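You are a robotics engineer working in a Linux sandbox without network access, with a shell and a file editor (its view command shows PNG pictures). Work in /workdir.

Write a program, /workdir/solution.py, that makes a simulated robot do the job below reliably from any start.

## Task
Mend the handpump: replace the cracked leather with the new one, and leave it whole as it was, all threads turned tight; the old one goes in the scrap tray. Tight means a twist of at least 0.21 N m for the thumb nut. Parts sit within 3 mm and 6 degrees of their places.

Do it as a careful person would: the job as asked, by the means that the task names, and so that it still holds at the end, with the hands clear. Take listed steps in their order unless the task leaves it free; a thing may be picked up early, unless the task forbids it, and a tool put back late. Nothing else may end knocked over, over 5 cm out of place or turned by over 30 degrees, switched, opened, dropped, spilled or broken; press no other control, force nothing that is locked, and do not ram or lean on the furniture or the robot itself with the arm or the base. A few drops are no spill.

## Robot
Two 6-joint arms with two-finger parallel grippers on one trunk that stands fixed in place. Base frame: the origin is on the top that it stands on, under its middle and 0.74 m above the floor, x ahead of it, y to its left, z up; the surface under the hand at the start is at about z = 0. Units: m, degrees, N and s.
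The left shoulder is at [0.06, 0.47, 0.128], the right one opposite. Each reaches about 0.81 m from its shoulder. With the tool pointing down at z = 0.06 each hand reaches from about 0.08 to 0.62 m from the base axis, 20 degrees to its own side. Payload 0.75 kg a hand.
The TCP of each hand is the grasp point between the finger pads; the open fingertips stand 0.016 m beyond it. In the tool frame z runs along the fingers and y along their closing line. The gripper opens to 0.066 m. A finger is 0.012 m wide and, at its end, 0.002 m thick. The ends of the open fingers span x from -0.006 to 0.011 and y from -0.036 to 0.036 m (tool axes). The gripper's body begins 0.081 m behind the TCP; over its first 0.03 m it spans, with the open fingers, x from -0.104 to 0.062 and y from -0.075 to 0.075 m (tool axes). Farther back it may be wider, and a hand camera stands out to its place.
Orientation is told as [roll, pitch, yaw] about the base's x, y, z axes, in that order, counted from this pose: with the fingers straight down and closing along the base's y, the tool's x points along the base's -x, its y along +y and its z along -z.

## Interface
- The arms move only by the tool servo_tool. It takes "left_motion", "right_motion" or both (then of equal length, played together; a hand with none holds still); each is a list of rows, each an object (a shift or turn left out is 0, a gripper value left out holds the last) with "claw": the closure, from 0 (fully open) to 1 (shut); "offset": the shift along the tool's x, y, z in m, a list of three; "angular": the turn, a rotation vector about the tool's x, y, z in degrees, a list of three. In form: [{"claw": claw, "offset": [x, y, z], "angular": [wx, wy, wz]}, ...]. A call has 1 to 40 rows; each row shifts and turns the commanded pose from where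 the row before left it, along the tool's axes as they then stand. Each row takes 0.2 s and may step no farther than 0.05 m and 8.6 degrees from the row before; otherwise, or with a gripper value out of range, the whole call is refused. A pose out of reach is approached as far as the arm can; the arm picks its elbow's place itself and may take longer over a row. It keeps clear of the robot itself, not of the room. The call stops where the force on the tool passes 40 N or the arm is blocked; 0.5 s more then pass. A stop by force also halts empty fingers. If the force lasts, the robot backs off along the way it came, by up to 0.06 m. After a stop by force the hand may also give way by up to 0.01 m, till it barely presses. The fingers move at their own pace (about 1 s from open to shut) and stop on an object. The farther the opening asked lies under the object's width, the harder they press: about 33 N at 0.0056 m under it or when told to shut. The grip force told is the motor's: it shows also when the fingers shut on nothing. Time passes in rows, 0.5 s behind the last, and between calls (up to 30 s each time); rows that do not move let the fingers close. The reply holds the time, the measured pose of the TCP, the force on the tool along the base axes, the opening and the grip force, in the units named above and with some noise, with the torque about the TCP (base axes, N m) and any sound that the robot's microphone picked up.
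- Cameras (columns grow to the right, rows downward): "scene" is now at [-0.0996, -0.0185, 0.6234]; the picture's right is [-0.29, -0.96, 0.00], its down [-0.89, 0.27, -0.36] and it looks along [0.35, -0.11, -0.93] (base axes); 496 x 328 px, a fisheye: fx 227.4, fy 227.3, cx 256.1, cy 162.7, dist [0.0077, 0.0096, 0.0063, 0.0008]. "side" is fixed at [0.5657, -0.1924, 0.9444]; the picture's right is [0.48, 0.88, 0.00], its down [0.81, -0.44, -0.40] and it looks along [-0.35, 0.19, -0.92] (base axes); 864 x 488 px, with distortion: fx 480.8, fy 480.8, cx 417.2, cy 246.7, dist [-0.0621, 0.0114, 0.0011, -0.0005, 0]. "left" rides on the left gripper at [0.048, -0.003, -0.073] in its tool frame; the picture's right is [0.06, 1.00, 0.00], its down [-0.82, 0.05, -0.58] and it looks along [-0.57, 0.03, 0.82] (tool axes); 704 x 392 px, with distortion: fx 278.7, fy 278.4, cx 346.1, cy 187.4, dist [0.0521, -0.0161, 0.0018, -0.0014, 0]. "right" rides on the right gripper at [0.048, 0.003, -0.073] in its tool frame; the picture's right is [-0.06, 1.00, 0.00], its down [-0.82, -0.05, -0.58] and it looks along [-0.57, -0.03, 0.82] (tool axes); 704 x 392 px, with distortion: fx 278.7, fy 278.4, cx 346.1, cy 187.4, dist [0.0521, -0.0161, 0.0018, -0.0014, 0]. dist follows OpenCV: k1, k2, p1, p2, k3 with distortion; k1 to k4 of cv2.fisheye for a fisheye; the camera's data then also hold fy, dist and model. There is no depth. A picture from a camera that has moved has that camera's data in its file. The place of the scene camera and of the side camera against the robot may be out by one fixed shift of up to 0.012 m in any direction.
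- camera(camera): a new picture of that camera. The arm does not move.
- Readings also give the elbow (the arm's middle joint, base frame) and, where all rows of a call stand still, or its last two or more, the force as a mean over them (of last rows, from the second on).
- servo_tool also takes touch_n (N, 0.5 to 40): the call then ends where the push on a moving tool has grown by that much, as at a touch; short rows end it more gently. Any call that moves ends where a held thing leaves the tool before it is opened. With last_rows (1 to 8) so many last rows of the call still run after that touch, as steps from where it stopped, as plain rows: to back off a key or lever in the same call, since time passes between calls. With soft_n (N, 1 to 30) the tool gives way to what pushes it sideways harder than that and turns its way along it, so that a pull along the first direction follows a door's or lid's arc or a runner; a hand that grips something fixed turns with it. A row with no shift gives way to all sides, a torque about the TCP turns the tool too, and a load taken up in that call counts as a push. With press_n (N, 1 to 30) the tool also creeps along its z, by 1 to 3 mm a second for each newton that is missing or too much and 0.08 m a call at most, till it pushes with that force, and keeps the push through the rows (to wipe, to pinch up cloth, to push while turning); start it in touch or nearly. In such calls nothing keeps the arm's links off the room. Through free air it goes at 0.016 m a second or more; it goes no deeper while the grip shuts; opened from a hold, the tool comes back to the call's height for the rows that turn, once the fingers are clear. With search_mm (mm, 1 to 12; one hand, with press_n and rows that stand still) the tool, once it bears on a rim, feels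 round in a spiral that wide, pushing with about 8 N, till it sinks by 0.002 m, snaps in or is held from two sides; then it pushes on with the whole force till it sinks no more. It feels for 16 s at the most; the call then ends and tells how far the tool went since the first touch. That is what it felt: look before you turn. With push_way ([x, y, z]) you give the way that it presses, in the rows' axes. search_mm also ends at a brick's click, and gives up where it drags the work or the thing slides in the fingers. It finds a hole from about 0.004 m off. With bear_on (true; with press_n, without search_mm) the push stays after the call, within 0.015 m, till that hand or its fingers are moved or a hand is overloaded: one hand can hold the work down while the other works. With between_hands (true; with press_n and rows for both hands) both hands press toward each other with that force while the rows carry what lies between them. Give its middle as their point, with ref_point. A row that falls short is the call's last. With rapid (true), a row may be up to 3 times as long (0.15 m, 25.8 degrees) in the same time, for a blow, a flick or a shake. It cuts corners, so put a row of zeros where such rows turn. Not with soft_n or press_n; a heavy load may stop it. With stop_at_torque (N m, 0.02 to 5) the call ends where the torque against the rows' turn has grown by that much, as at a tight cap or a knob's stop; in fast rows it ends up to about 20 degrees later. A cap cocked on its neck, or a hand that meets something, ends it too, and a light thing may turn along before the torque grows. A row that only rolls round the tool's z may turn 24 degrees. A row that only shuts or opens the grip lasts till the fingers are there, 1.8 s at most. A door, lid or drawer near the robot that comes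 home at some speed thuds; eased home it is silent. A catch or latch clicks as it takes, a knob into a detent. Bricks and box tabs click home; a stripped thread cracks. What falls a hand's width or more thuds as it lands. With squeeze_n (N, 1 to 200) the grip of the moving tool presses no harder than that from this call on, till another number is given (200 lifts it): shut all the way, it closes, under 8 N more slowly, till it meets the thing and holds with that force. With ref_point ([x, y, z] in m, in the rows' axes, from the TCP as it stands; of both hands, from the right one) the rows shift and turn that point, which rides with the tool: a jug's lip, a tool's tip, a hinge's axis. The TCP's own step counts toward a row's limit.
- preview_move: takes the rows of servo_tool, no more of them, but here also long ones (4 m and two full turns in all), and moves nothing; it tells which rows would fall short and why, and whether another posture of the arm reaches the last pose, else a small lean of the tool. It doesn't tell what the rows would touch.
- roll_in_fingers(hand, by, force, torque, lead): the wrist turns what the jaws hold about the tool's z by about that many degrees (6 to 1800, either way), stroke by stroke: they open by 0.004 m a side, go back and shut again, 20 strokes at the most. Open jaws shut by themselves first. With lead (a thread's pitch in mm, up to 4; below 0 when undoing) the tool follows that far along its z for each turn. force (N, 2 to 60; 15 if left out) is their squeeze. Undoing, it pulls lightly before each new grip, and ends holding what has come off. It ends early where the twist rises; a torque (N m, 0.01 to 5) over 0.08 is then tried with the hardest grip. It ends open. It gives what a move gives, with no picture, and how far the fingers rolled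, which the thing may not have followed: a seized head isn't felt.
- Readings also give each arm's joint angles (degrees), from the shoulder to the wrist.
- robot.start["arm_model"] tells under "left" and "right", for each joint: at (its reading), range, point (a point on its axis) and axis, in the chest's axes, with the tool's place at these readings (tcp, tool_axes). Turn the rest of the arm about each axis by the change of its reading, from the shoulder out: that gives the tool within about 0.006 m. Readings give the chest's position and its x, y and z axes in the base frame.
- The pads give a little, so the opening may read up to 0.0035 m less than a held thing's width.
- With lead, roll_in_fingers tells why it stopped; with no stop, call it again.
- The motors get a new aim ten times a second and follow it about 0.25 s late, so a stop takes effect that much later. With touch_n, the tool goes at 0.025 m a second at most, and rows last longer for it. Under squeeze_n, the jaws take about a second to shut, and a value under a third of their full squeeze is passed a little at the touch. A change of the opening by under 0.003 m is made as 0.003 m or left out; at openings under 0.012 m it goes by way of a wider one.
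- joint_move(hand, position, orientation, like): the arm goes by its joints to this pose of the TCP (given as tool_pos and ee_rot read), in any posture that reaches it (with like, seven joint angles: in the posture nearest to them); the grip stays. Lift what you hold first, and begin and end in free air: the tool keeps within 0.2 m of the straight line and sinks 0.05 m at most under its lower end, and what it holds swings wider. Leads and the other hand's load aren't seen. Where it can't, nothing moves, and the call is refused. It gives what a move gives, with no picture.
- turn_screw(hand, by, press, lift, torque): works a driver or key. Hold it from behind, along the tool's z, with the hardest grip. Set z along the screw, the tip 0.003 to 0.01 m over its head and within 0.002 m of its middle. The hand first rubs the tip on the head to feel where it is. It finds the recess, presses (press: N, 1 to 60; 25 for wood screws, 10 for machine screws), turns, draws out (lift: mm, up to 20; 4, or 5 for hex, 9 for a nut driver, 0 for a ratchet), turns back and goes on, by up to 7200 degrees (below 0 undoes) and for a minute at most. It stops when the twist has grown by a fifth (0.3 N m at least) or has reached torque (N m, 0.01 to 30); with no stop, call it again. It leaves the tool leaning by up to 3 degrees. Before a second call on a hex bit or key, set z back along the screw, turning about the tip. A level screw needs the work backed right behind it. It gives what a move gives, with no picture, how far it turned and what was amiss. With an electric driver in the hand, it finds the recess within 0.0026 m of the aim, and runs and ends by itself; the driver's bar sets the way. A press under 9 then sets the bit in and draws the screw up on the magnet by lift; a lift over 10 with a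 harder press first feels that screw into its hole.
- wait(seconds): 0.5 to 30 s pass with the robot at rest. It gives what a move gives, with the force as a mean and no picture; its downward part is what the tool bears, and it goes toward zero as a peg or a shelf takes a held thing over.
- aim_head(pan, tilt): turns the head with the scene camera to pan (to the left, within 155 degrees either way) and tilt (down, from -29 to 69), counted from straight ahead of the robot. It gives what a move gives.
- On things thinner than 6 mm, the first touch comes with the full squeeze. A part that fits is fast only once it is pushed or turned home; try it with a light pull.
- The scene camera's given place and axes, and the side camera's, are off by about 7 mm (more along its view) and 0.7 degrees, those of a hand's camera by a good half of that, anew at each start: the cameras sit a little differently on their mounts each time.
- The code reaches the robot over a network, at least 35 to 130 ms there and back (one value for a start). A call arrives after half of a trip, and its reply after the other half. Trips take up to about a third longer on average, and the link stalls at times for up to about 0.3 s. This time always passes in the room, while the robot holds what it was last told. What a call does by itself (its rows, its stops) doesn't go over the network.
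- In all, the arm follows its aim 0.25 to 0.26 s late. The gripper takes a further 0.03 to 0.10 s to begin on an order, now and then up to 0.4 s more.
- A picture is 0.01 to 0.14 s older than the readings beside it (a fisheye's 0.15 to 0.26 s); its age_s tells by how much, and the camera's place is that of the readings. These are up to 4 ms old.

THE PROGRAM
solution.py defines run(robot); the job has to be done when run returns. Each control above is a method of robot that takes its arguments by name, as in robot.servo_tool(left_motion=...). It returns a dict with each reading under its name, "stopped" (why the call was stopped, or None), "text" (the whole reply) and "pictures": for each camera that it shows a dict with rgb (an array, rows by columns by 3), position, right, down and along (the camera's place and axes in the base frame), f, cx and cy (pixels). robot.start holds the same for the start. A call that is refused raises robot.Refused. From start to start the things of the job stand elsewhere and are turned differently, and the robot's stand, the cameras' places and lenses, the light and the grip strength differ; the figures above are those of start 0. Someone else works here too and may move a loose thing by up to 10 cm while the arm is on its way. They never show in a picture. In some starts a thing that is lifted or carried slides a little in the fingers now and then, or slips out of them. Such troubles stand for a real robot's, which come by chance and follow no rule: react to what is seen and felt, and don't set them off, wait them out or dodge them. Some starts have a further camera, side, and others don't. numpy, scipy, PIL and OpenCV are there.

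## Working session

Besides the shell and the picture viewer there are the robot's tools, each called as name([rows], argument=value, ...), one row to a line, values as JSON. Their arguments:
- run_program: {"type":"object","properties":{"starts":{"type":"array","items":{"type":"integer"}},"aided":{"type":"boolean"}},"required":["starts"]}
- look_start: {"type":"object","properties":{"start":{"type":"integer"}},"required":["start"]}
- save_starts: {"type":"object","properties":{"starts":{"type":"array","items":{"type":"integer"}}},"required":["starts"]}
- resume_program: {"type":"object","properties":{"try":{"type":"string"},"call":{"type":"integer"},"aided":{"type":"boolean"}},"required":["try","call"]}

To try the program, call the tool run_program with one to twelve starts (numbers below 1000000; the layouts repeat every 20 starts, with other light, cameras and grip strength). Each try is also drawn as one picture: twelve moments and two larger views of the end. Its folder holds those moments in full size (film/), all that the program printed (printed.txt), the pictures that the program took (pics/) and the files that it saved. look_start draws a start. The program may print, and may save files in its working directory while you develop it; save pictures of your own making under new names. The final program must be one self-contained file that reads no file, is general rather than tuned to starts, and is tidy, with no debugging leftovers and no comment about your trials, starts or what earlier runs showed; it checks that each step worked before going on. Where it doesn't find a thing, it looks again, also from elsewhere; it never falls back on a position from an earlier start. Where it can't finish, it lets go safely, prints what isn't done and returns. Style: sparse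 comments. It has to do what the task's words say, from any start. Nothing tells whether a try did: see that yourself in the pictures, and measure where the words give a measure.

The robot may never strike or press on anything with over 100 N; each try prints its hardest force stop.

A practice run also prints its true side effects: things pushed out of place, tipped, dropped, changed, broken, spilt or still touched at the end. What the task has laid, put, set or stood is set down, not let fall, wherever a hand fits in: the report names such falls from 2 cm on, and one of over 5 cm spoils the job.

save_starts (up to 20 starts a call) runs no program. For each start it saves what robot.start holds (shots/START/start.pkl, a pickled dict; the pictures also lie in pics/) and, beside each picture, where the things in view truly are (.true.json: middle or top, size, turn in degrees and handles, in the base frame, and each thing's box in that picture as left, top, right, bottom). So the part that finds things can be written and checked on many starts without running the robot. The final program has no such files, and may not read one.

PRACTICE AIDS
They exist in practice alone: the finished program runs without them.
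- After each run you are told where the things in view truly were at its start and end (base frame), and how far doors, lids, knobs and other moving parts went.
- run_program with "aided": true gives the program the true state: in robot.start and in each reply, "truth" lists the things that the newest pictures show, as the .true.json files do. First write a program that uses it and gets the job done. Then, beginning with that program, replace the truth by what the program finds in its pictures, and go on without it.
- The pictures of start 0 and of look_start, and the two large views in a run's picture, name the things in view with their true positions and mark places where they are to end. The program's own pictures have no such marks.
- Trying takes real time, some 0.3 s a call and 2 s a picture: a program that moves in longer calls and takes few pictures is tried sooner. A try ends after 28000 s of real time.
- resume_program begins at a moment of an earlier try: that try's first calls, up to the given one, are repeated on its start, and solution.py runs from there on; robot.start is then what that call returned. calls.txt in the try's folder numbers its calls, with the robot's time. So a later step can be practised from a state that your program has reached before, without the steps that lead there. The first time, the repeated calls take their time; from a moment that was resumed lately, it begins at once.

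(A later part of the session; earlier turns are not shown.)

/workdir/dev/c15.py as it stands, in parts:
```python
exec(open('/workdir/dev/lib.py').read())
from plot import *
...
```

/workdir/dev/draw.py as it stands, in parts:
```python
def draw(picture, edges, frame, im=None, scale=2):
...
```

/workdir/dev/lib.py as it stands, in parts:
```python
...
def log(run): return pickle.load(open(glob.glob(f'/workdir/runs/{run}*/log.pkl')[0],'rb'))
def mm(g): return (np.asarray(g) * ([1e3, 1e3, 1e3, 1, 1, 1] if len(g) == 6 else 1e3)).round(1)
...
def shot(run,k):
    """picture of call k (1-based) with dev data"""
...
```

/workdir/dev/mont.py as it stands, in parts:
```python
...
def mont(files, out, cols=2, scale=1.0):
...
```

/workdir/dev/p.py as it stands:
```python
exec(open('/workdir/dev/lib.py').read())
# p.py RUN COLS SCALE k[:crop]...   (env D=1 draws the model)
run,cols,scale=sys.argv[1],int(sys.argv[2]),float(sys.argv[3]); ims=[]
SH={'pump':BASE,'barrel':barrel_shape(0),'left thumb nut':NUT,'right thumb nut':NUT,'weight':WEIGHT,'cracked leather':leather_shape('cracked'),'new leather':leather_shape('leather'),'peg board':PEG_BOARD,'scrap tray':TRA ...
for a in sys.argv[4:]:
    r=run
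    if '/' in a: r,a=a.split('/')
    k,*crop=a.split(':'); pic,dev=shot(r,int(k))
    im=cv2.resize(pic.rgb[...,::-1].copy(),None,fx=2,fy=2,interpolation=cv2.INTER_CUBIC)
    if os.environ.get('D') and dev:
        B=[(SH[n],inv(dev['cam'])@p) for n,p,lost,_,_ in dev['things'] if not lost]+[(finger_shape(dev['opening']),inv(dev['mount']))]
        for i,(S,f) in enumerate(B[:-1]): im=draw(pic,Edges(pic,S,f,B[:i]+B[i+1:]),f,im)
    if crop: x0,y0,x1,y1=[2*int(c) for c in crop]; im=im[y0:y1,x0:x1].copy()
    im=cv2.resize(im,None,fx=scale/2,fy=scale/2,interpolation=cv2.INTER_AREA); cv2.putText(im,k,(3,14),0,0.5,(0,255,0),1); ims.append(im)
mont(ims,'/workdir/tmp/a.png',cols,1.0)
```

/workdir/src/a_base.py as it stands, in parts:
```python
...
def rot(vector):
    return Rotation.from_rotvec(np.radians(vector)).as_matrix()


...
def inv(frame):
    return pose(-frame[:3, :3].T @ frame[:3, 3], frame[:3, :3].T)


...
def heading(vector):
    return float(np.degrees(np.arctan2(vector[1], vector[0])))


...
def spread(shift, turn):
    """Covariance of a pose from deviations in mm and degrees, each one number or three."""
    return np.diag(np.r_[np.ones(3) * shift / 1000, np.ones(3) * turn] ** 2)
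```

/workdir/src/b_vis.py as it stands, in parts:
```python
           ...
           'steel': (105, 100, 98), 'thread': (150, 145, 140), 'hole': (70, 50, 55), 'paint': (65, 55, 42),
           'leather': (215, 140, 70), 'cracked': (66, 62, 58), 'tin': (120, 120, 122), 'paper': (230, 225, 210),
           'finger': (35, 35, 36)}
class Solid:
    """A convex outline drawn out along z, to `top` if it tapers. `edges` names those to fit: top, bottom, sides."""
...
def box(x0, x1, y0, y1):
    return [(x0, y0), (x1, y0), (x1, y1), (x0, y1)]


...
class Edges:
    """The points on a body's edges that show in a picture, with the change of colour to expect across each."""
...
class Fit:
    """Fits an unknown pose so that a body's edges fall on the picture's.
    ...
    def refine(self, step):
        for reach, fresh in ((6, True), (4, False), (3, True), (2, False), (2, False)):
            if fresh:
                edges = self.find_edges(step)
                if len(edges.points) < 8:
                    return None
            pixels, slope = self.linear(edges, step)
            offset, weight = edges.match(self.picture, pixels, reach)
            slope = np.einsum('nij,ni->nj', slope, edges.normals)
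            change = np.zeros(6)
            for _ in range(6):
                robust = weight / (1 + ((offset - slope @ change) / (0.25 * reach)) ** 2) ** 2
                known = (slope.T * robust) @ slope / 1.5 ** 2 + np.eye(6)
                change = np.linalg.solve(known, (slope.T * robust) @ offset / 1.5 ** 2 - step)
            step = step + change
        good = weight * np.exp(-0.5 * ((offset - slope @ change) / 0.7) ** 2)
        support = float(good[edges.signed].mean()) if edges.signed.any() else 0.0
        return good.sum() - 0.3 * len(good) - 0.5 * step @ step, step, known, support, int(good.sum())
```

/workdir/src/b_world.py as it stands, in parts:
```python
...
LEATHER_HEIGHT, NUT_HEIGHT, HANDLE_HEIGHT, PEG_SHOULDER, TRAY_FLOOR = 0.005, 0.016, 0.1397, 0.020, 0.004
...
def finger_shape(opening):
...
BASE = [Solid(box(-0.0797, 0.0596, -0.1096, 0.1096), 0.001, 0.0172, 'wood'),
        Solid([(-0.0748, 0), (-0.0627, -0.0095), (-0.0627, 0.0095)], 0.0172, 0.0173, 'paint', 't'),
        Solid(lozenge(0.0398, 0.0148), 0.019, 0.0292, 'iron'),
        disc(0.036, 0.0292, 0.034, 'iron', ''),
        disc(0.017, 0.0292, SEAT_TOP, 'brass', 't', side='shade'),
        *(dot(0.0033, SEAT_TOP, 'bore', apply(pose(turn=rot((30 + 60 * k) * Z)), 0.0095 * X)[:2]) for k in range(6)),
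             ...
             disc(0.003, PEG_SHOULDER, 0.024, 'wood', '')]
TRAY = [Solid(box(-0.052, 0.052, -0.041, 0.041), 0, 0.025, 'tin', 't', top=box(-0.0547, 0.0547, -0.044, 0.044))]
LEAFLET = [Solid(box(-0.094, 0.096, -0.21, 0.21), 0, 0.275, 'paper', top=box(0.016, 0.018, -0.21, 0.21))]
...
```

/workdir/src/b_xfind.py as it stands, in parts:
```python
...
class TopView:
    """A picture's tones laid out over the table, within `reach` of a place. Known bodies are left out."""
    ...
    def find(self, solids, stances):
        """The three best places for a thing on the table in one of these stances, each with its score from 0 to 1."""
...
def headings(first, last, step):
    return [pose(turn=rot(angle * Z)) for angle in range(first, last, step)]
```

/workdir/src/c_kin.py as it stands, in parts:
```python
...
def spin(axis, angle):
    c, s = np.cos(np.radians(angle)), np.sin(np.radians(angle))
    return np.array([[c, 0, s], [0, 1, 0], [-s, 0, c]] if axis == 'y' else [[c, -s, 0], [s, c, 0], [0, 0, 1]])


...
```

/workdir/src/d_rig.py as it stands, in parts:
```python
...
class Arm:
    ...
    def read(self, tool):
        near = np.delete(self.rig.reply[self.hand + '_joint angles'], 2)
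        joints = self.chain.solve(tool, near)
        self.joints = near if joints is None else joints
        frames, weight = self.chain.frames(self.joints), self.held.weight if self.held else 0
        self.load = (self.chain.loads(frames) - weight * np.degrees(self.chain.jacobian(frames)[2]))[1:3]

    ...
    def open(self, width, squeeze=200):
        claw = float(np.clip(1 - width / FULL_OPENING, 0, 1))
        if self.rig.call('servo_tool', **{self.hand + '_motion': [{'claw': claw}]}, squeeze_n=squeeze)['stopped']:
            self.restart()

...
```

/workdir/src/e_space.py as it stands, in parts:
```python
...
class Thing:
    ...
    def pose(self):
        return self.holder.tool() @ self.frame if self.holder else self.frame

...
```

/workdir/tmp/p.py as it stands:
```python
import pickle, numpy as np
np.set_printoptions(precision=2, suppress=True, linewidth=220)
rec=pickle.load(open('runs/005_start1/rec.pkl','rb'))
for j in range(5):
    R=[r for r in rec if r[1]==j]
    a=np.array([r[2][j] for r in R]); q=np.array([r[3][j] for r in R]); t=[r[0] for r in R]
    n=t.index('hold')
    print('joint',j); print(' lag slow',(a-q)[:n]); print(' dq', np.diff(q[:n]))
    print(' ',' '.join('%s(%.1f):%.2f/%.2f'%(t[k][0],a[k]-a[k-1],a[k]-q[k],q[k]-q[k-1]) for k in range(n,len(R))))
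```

```bash
cd /workdir && grep -E "fit (scrap|cracked)" runs/010_start1/trace.txt | sed -E 's/\[ +/[/g; s/ +/ /g' | cut -c1-150 | awk 'NR<=34' ; python3 - <<'EOF'
import pickle
L=pickle.load(open('/workdir/runs/010_start1/log.pkl','rb'))
print([k+1 for k,x in enumerate(L) if x[0]=='camera' and k>378 and k<465])
EOF
```

```text
#12 fit scrap tray s0.57 n19 u0.7 d [-1.7 0.6 -0. -0. -0. 3. ] at [-138.9 -321.4 -0. ] tilt 0.0 [([0.145, -0.215, 0.013], 0, None)]
#381 fit scrap tray s0.28 n38 u1.4 d [2.3 -3.7 -0.4 -0. 0.1 6.4] at [-127.5 -316.1 -0.4] tilt 0.1 [([0.145, -0.215, 0.013], 0, None)]
#381 fit scrap tray s0.05 n8 u0.2 d [0.6 0.2 0.1 -0. 0. 1.5] at [-111.3 -372.2 0.1] tilt 0.0 [([0.145, -0.215, 0.013], 0, None)]
#385 fit scrap tray s0.58 n20 u0.7 d [-1.8 0.8 -0. -0. -0. 3. ] at [-121.4 -328.2 -0. ] tilt 0.0 [([0.145, -0.215, 0.013], 0, None)]
#388 fit scrap tray s0.23 n35 u0.9 d [1.3 0.9 0. -0.1 0.1 6.4] at [-129.1 -312.3 0. ] tilt 0.1 [([0.145, -0.215, 0.013], 0, None)]
#388 fit scrap tray s0.02 n1 u0.2 d [0.4 0.4 0.1 -0. 0. -0.1] at [-106. -369.7 0.1] tilt 0.0 [([0.145, -0.215, 0.013], 0, None)]
#391 fit scrap tray s0.26 n39 u1.1 d [3.1 -0.2 0.2 -0.1 0.2 6.5] at [-127.3 -316.4 0.2] tilt 0.2 [([0.145, -0.215, 0.013], 0, None)]
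#395 fit scrap tray s0.52 n18 u0.6 d [-0.3 3.3 -0. -0. 0. 1.5] at [-119.9 -325.7 -0. ] tilt 0.0 [([0.145, -0.215, 0.013], 0, None)]
#398 fit scrap tray s0.40 n36 u0.9 d [-0.1 1.4 0. -0.1 0. 6.6] at [-129. -312.2 0. ] tilt 0.1 [([0.145, -0.215, 0.013], 0, None)]
#398 fit scrap tray s0.04 n6 u0.4 d [0.9 -0.1 0.1 -0. -0. 2.5] at [-92.1 -364.8 0.1] tilt 0.1 [([0.145, -0.215, 0.013], 0, None)]
#401 fit scrap tray s0.28 n39 u2.1 d [7.3 0.3 0.4 -0.1 0.5 -8.2] at [-127.6 -316.3 0.4] tilt 0.6 [([0.145, -0.215, 0.013], 0, None)]
#405 fit scrap tray s0.43 n16 u0.5 d [0.2 -0.1 -0. 0. 0. 2.3] at [-125.6 -329.1 -0. ] tilt 0.0 [([0.145, -0.215, 0.013], 0, None)]
#408 fit scrap tray s0.25 n37 u0.9 d [-0.5 1.9 0.1 -0.1 0. 6.4] at [-129. -312.3 0.1] tilt 0.1 [([0.145, -0.215, 0.013], 0, None)]
#408 fit scrap tray s0.07 n5 u0.1 d [-0.2 -0. -0.1 -0. 0. 0.3] at [-110.7 -374.2 -0.1] tilt 0.0 [([0.145, -0.215, 0.013], 0, None)]
#411 fit scrap tray s0.27 n38 u1.0 d [1.5 -1.9 0.1 0. 0. 6.6] at [-127.1 -316. 0.1] tilt 0.1 [([0.145, -0.215, 0.013], 0, None)]
#411 fit scrap tray s0.00 n1 u0.1 d [0.3 -0. 0. 0. 0. -0.5] at [-131.3 -377.1 0. ] tilt 0.0 [([0.145, -0.215, 0.013], 0, None)]
#414 fit scrap tray s0.30 n40 u1.1 d [2.7 -0.9 0. 0. 0.3 6.7] at [-127.2 -316.3 0. ] tilt 0.3 [([0.145, -0.215, 0.013], 0, None)]
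#417 fit scrap tray s0.33 n40 u1.6 d [3.2 -4.1 0.3 0.3 0.2 6.5] at [-126.7 -316.5 0.3] tilt 0.3 [([0.145, -0.215, 0.013], 0, None)]
#417 fit scrap tray s0.09 n5 u0.3 d [1. 0.3 0.1 0. 0. -1. ] at [-110.8 -372.1 0.1] tilt 0.0 [([0.145, -0.215, 0.013], 0, None)]
#420 fit scrap tray s0.27 n38 u0.8 d [0.7 0.3 -0. -0.1 0. 6.3] at [-129.1 -312.1 -0. ] tilt 0.1 [([0.145, -0.215, 0.013], 0, None)]
#420 fit scrap tray s0.02 n6 u0.3 d [1. 0.3 -0. -0.1 0.1 -0. ] at [-110.8 -372.1 -0. ] tilt 0.2 [([0.145, -0.215, 0.013], 0, None)]
#423 fit scrap tray s0.51 n52 u1.8 d [-4.3 0.7 -1. -1.3 -0.6 6.6] at [-128.2 -314.7 -1. ] tilt 1.5 [([0.145, -0.215, 0.013], 0, None)]
#423 fit scrap tray s0.06 n3 u0.4 d [-0.1 0.5 0.1 -0. 0. 3.4] at [-171.9 -275.9 0.1] tilt 0.0 [([0.145, -0.215, 0.013], 0, None)]
#431 fit cracked leather s0.93 n50 u0.5 d [-0.2 0.4 0. -0.1 0. -0. ] at [-0.2 0.4 42. ] tilt 0.1 [([0.278, -0.088, 0.023], 0, None), ([0.275, 0.1, 0.0
#434 fit cracked leather s0.84 n42 u0.1 d [0.1 0. -0.1 -0. 0. 0. ] at [-0.2 0.4 41.9] tilt 0.1 [([0.278, -0.088, 0.023], 0, None), ([0.275, 0.1, 0.045
#437 fit cracked leather s0.83 n32 u0.1 d [-0. -0. 0.1 0. -0. -0. ] at [-0.2 0.4 42. ] tilt 0.1 [([0.278, -0.088, 0.023], 0, None), ([0.275, 0.1, 0.04
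#453 fit cracked leather s0.62 n48 u1.1 d [-0.8 -0.1 -1.4 0. -0.2 0. ] at [-0.7 0.9 84.7] tilt 0.6 [([0.278, -0.088, 0.023], 0, None), ([0.274, 0.101,
#453 fit cracked leather s0.65 n52 u0.5 d [-0.5 -0.1 -1.9 -0. 0.2 1.1] at [-0.8 0.6 85.1] tilt 0.4 [([0.278, -0.088, 0.023], 0, None), ([0.274, 0.101,
#459 fit cracked leather s0.66 n54 u0.1 d [0. 0. 0. -0. -0.3 0.1] at [-127.6 -315.9 35.8] tilt 0.5 [([0.278, -0.088, 0.023], 0, None), ([0.145, -0.216
#459 fit cracked leather s0.65 n54 u0.1 d [0. -0. 0. 0. -0.3 0.7] at [-127.6 -315.9 35.8] tilt 0.5 [([0.278, -0.088, 0.023], 0, None), ([0.145, -0.216
#461 fit cracked leather s0.00 n0 u0.0 d [0. 0. 0. 0. 0. 0.] at [-127.8 -314.3 16.5] tilt 0.2 [([0.278, -0.088, 0.023], 0, None), ([0.144, -0.215, 0.0
#461 fit cracked leather s0.00 n0 u0.0 d [0. 0. 0. 0. 0. 0.] at [-127.8 -314.3 16.5] tilt 0.2 [([0.278, -0.088, 0.023], 0, None), ([0.144, -0.215, 0.0
#462 fit cracked leather s0.00 n0 u0.0 d [0. 0. 0. 0. 0. 0.] at [-127.8 -314.3 16.5] tilt 0.2 [([0.278, -0.088, 0.023], 0, None), ([0.144, -0.215, 0.0
#462 fit cracked leather s0.00 n0 u0.0 d [0. 0. 0. 0. 0. 0.] at [-127.8 -314.3 16.5] tilt 0.2 [([0.278, -0.088, 0.023], 0, None), ([0.144, -0.215, 0.0
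[380, 381, 385, 387, 388, 390, 391, 395, 397, 398, 400, 401, 405, 407, 408, 410, 411, 413, 414, 416, 417, 419, 420, 422, 423, 431, 434, 437, 453, 459, 461, 462, 465]
```

```bash
cd /workdir && python3 dev/p.py 010 3 1.3 381:180:0:560:270 417:180:0:560:270 423:180:0:560:270 437:150:90:530:360 453:150:90:530:360 461:150:90:530:360; grep -E "^#(43[1-7]|453|459|461) +(fit|learn)" runs/010_start1/trace.txt | sed -E 's/\[ +/[/g; s/ +/ /g' | sed -E 's/\[\(\[0.278[^)]*\), //' | cut -c1-170
```

```text
#431 learn camera s0.87 n240 u1.1 [-0.6 1.4 0.2 -0.1 0.1 -0. ] 
#431 fit cracked leather s0.93 n50 u0.5 d [-0.2 0.4 0. -0.1 0. -0. ] at [-0.2 0.4 42. ] tilt 0.1 ([0.275, 0.1, 0.045], 0, None)]
#434 learn camera s0.86 n229 u0.3 [-0.1 0.1 0.1 -0. 0. -0. ] 
#434 fit cracked leather s0.84 n42 u0.1 d [0.1 0. -0.1 -0. 0. 0. ] at [-0.2 0.4 41.9] tilt 0.1 ([0.275, 0.1, 0.045], 0, None)]
#437 learn camera s0.86 n221 u0.5 [-0.3 0. -0. -0. -0. 0. ] 
#437 fit cracked leather s0.83 n32 u0.1 d [-0. -0. 0.1 0. -0. -0. ] at [-0.2 0.4 42. ] tilt 0.1 ([0.275, 0.1, 0.045], 0, None)]
#453 fit cracked leather s0.62 n48 u1.1 d [-0.8 -0.1 -1.4 0. -0.2 0. ] at [-0.7 0.9 84.7] tilt 0.6 ([0.274, 0.101, 0.088], 1, None)]
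#453 fit cracked leather s0.65 n52 u0.5 d [-0.5 -0.1 -1.9 -0. 0.2 1.1] at [-0.8 0.6 85.1] tilt 0.4 ([0.274, 0.101, 0.088], 1, None)]
#453 learn camera s0.91 n236 u0.6 [-0. 0.3 0.3 0. 0. -0.1] 
#459 fit cracked leather s0.66 n54 u0.1 d [0. 0. 0. -0. -0.3 0.1] at [-127.6 -315.9 35.8] tilt 0.5 ([0.145, -0.216, 0.038], 0, None)]
#459 fit cracked leather s0.65 n54 u0.1 d [0. -0. 0. 0. -0.3 0.7] at [-127.6 -315.9 35.8] tilt 0.5 ([0.145, -0.216, 0.038], 0, None)]
#459 learn camera s0.00 n0 u0.0 [0. 0. 0. 0. 0. 0.] NO
#461 fit cracked leather s0.00 n0 u0.0 d [0. 0. 0. 0. 0. 0.] at [-127.8 -314.3 16.5] tilt 0.2 ([0.144, -0.215, 0.018], 0, None)]
#461 fit cracked leather s0.00 n0 u0.0 d [0. 0. 0. 0. 0. 0.] at [-127.8 -314.3 16.5] tilt 0.2 ([0.144, -0.215, 0.018], 0, None)]
#461 learn camera s0.00 n0 u0.0 [0. 0. 0. 0. 0. 0.] NO
```

View /workdir/tmp/a.png

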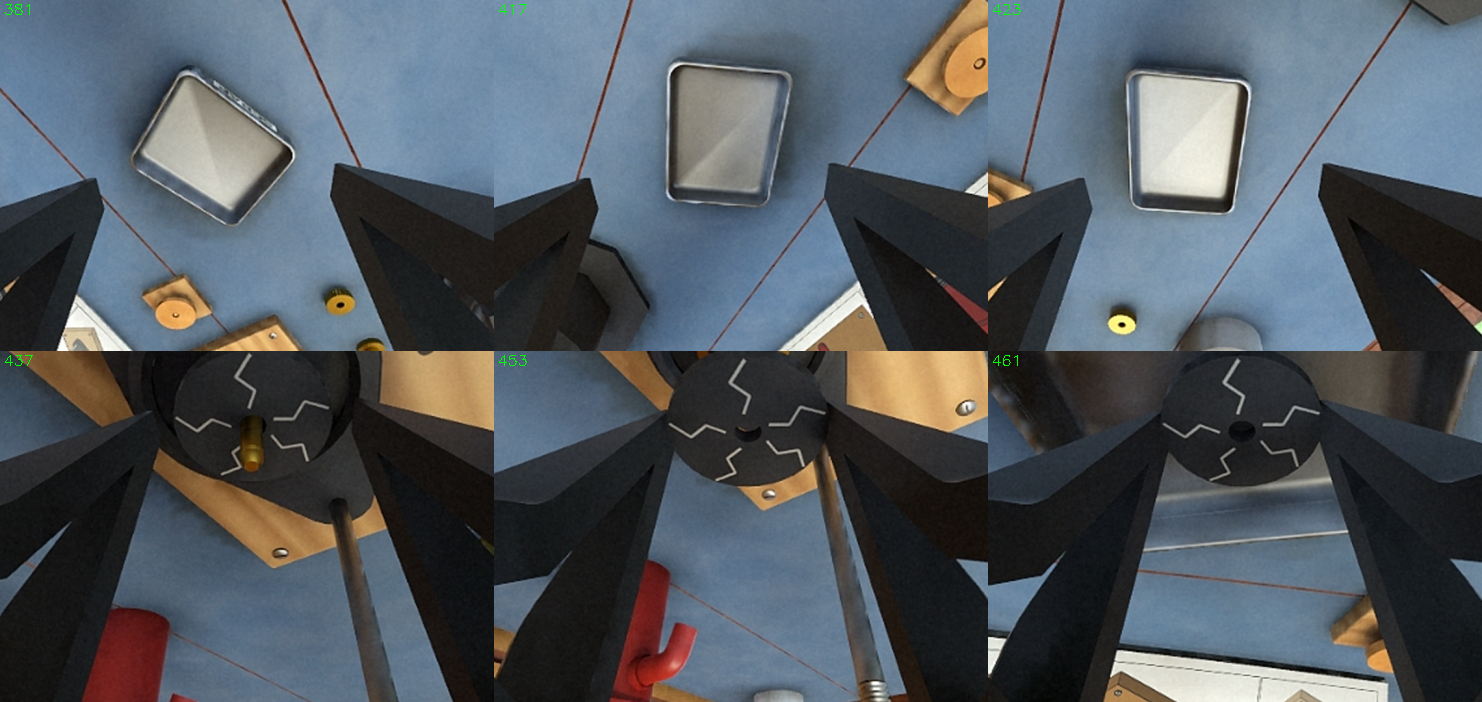

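```bash
cd /workdir && cp -r src src_bak3 && python3 - <<'EOF'
import re
def sub(f,a,b):
    s=open(f).read(); assert s.count(a)==1,(f,a,s.count(a)); open(f,'w').write(s.replace(a,b))
V,W,R,S='src/b_vis.py','src/b_world.py','src/d_rig.py','src/e_space.py'
sub(V,"'tin': (120, 120, 122)","'tin': (118, 128, 142), 'sheen': (170, 168, 162)")
sub(V,"support = float(good[edges.signed].mean()) if edges.signed.any() else 0.0","support = float(np.average(good, weights=edges.signed + 0.02))")
sub(W,"TRAY = [Solid(box(-0.052, 0.052, -0.041, 0.041), 0, 0.025, 'tin', 't', top=box(-0.0547, 0.0547, -0.044, 0.044))]",
"""TRAY = [Solid(box(-0.051, 0.051, -0.04, 0.04), 0, TRAY_FLOOR, 'tin', 't'),
        *(Solid(box(-length, length, width - 0.0025, width), 0, 0.025, 'tin', 't', frame=pose(turn=rot(angle * Z)))
          for length, width, angles in ((0.05, 0.044, (0, 180)), (0.039, 0.0547, (90, 270))) for angle in angles)]""")
EOF
cat > dev/t4.py <<'EOF'
exec(open('/workdir/dev/lib.py').read())
true=pose((-.1275,-.3162,0),spin('z',22)); ims=[]
L=log('010')
for k in (380,387,390,400,410,413,416,419,422):
    pic,dev=shot('010',k); cam=dev['cam']; oth=[(finger_shape(dev['opening']),inv(dev['mount']))]
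    t0=time.time()
    c=TopView(pic,cam,true[:3,3],.18,.003,[(s,inv(cam)@p) for s,p in [(BASE,pose())]]+oth).find(TRAY,headings(0,360,15))
    o=''
    for sc,fr in c[:2]:
        f=Fit(pic,TRAY,fr,spread((4,4,2),(1.5,1.5,8)),lambda at:inv(cam)@at,lambda at:oth)
        o+=' | t%.2f s%.2f n%d u%.1f %s %.0f'%(sc,f.support,f.count,f.surprise,mm(f.frame[:3,3]),heading(f.frame[:,0])%180)
        if sc==c[0][0]: ims.append(draw(pic,Edges(pic,TRAY,inv(cam)@f.frame,oth),inv(cam)@f.frame,cv2.resize(pic.rgb[...,::-1].copy(),None,fx=2,fy=2,interpolation=cv2.INTER_CUBIC))[40:420,520:940])
    print(k,o,'%.1f'%(time.time()-t0))
mont(ims[::2]+ims[-2:-1],'/workdir/tmp/a.png',3,1.0)
EOF
python3 dev/t4.py
```

```text
380  | t0.92 s0.72 n141 u1.1 [-129.  -314.6    0.5] 112 | t0.59 s0.06 n12 u0.4 [-133.7 -253.4   -0. ] 78 0.5
387  | t0.93 s0.74 n149 u1.1 [-128.9 -314.3    0.4] 112 | t0.58 s0.20 n30 u0.7 [-150.9 -256.    -0.2] 110 0.5
390  | t0.90 s0.73 n159 u1.1 [-128.4 -314.7    0.2] 112 | t0.57 s0.08 n15 u0.2 [-142.2 -256.1   -0. ] 91 0.5
400  | t0.90 s0.73 n158 u1.0 [-128.3 -314.6   -0.1] 112 | t0.58 s0.17 n32 u1.0 [-105.5 -371.    -0.4] 112 0.5
410  | t0.90 s0.71 n155 u1.2 [-129.6 -314.8    1.3] 112 | t0.58 s0.16 n31 u1.1 [-105.6 -371.    -0.6] 111 0.5
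413  | t0.89 s0.72 n154 u1.5 [-129.1 -314.9    1.3] 112 | t0.57 s0.17 n30 u1.0 [-105.7 -371.    -0.5] 111 0.5
416  | t0.91 s0.64 n138 u1.4 [-126.8 -316.5   -1.9] 112 | t0.60 s0.10 n20 u0.6 [-110.5 -375.7    0.1] 103 0.5
419  | t0.92 s0.72 n140 u1.1 [-128.8 -314.4    0.5] 111 | t0.60 s0.07 n13 u0.2 [-133.5 -254.     0.1] 75 0.5
422  | t0.93 s0.60 n132 u1.6 [-128.2 -314.4   -1.8] 111 | t0.60 s0.11 n22 u1.3 [-156.  -258.7   -0.1] 120 0.5
```

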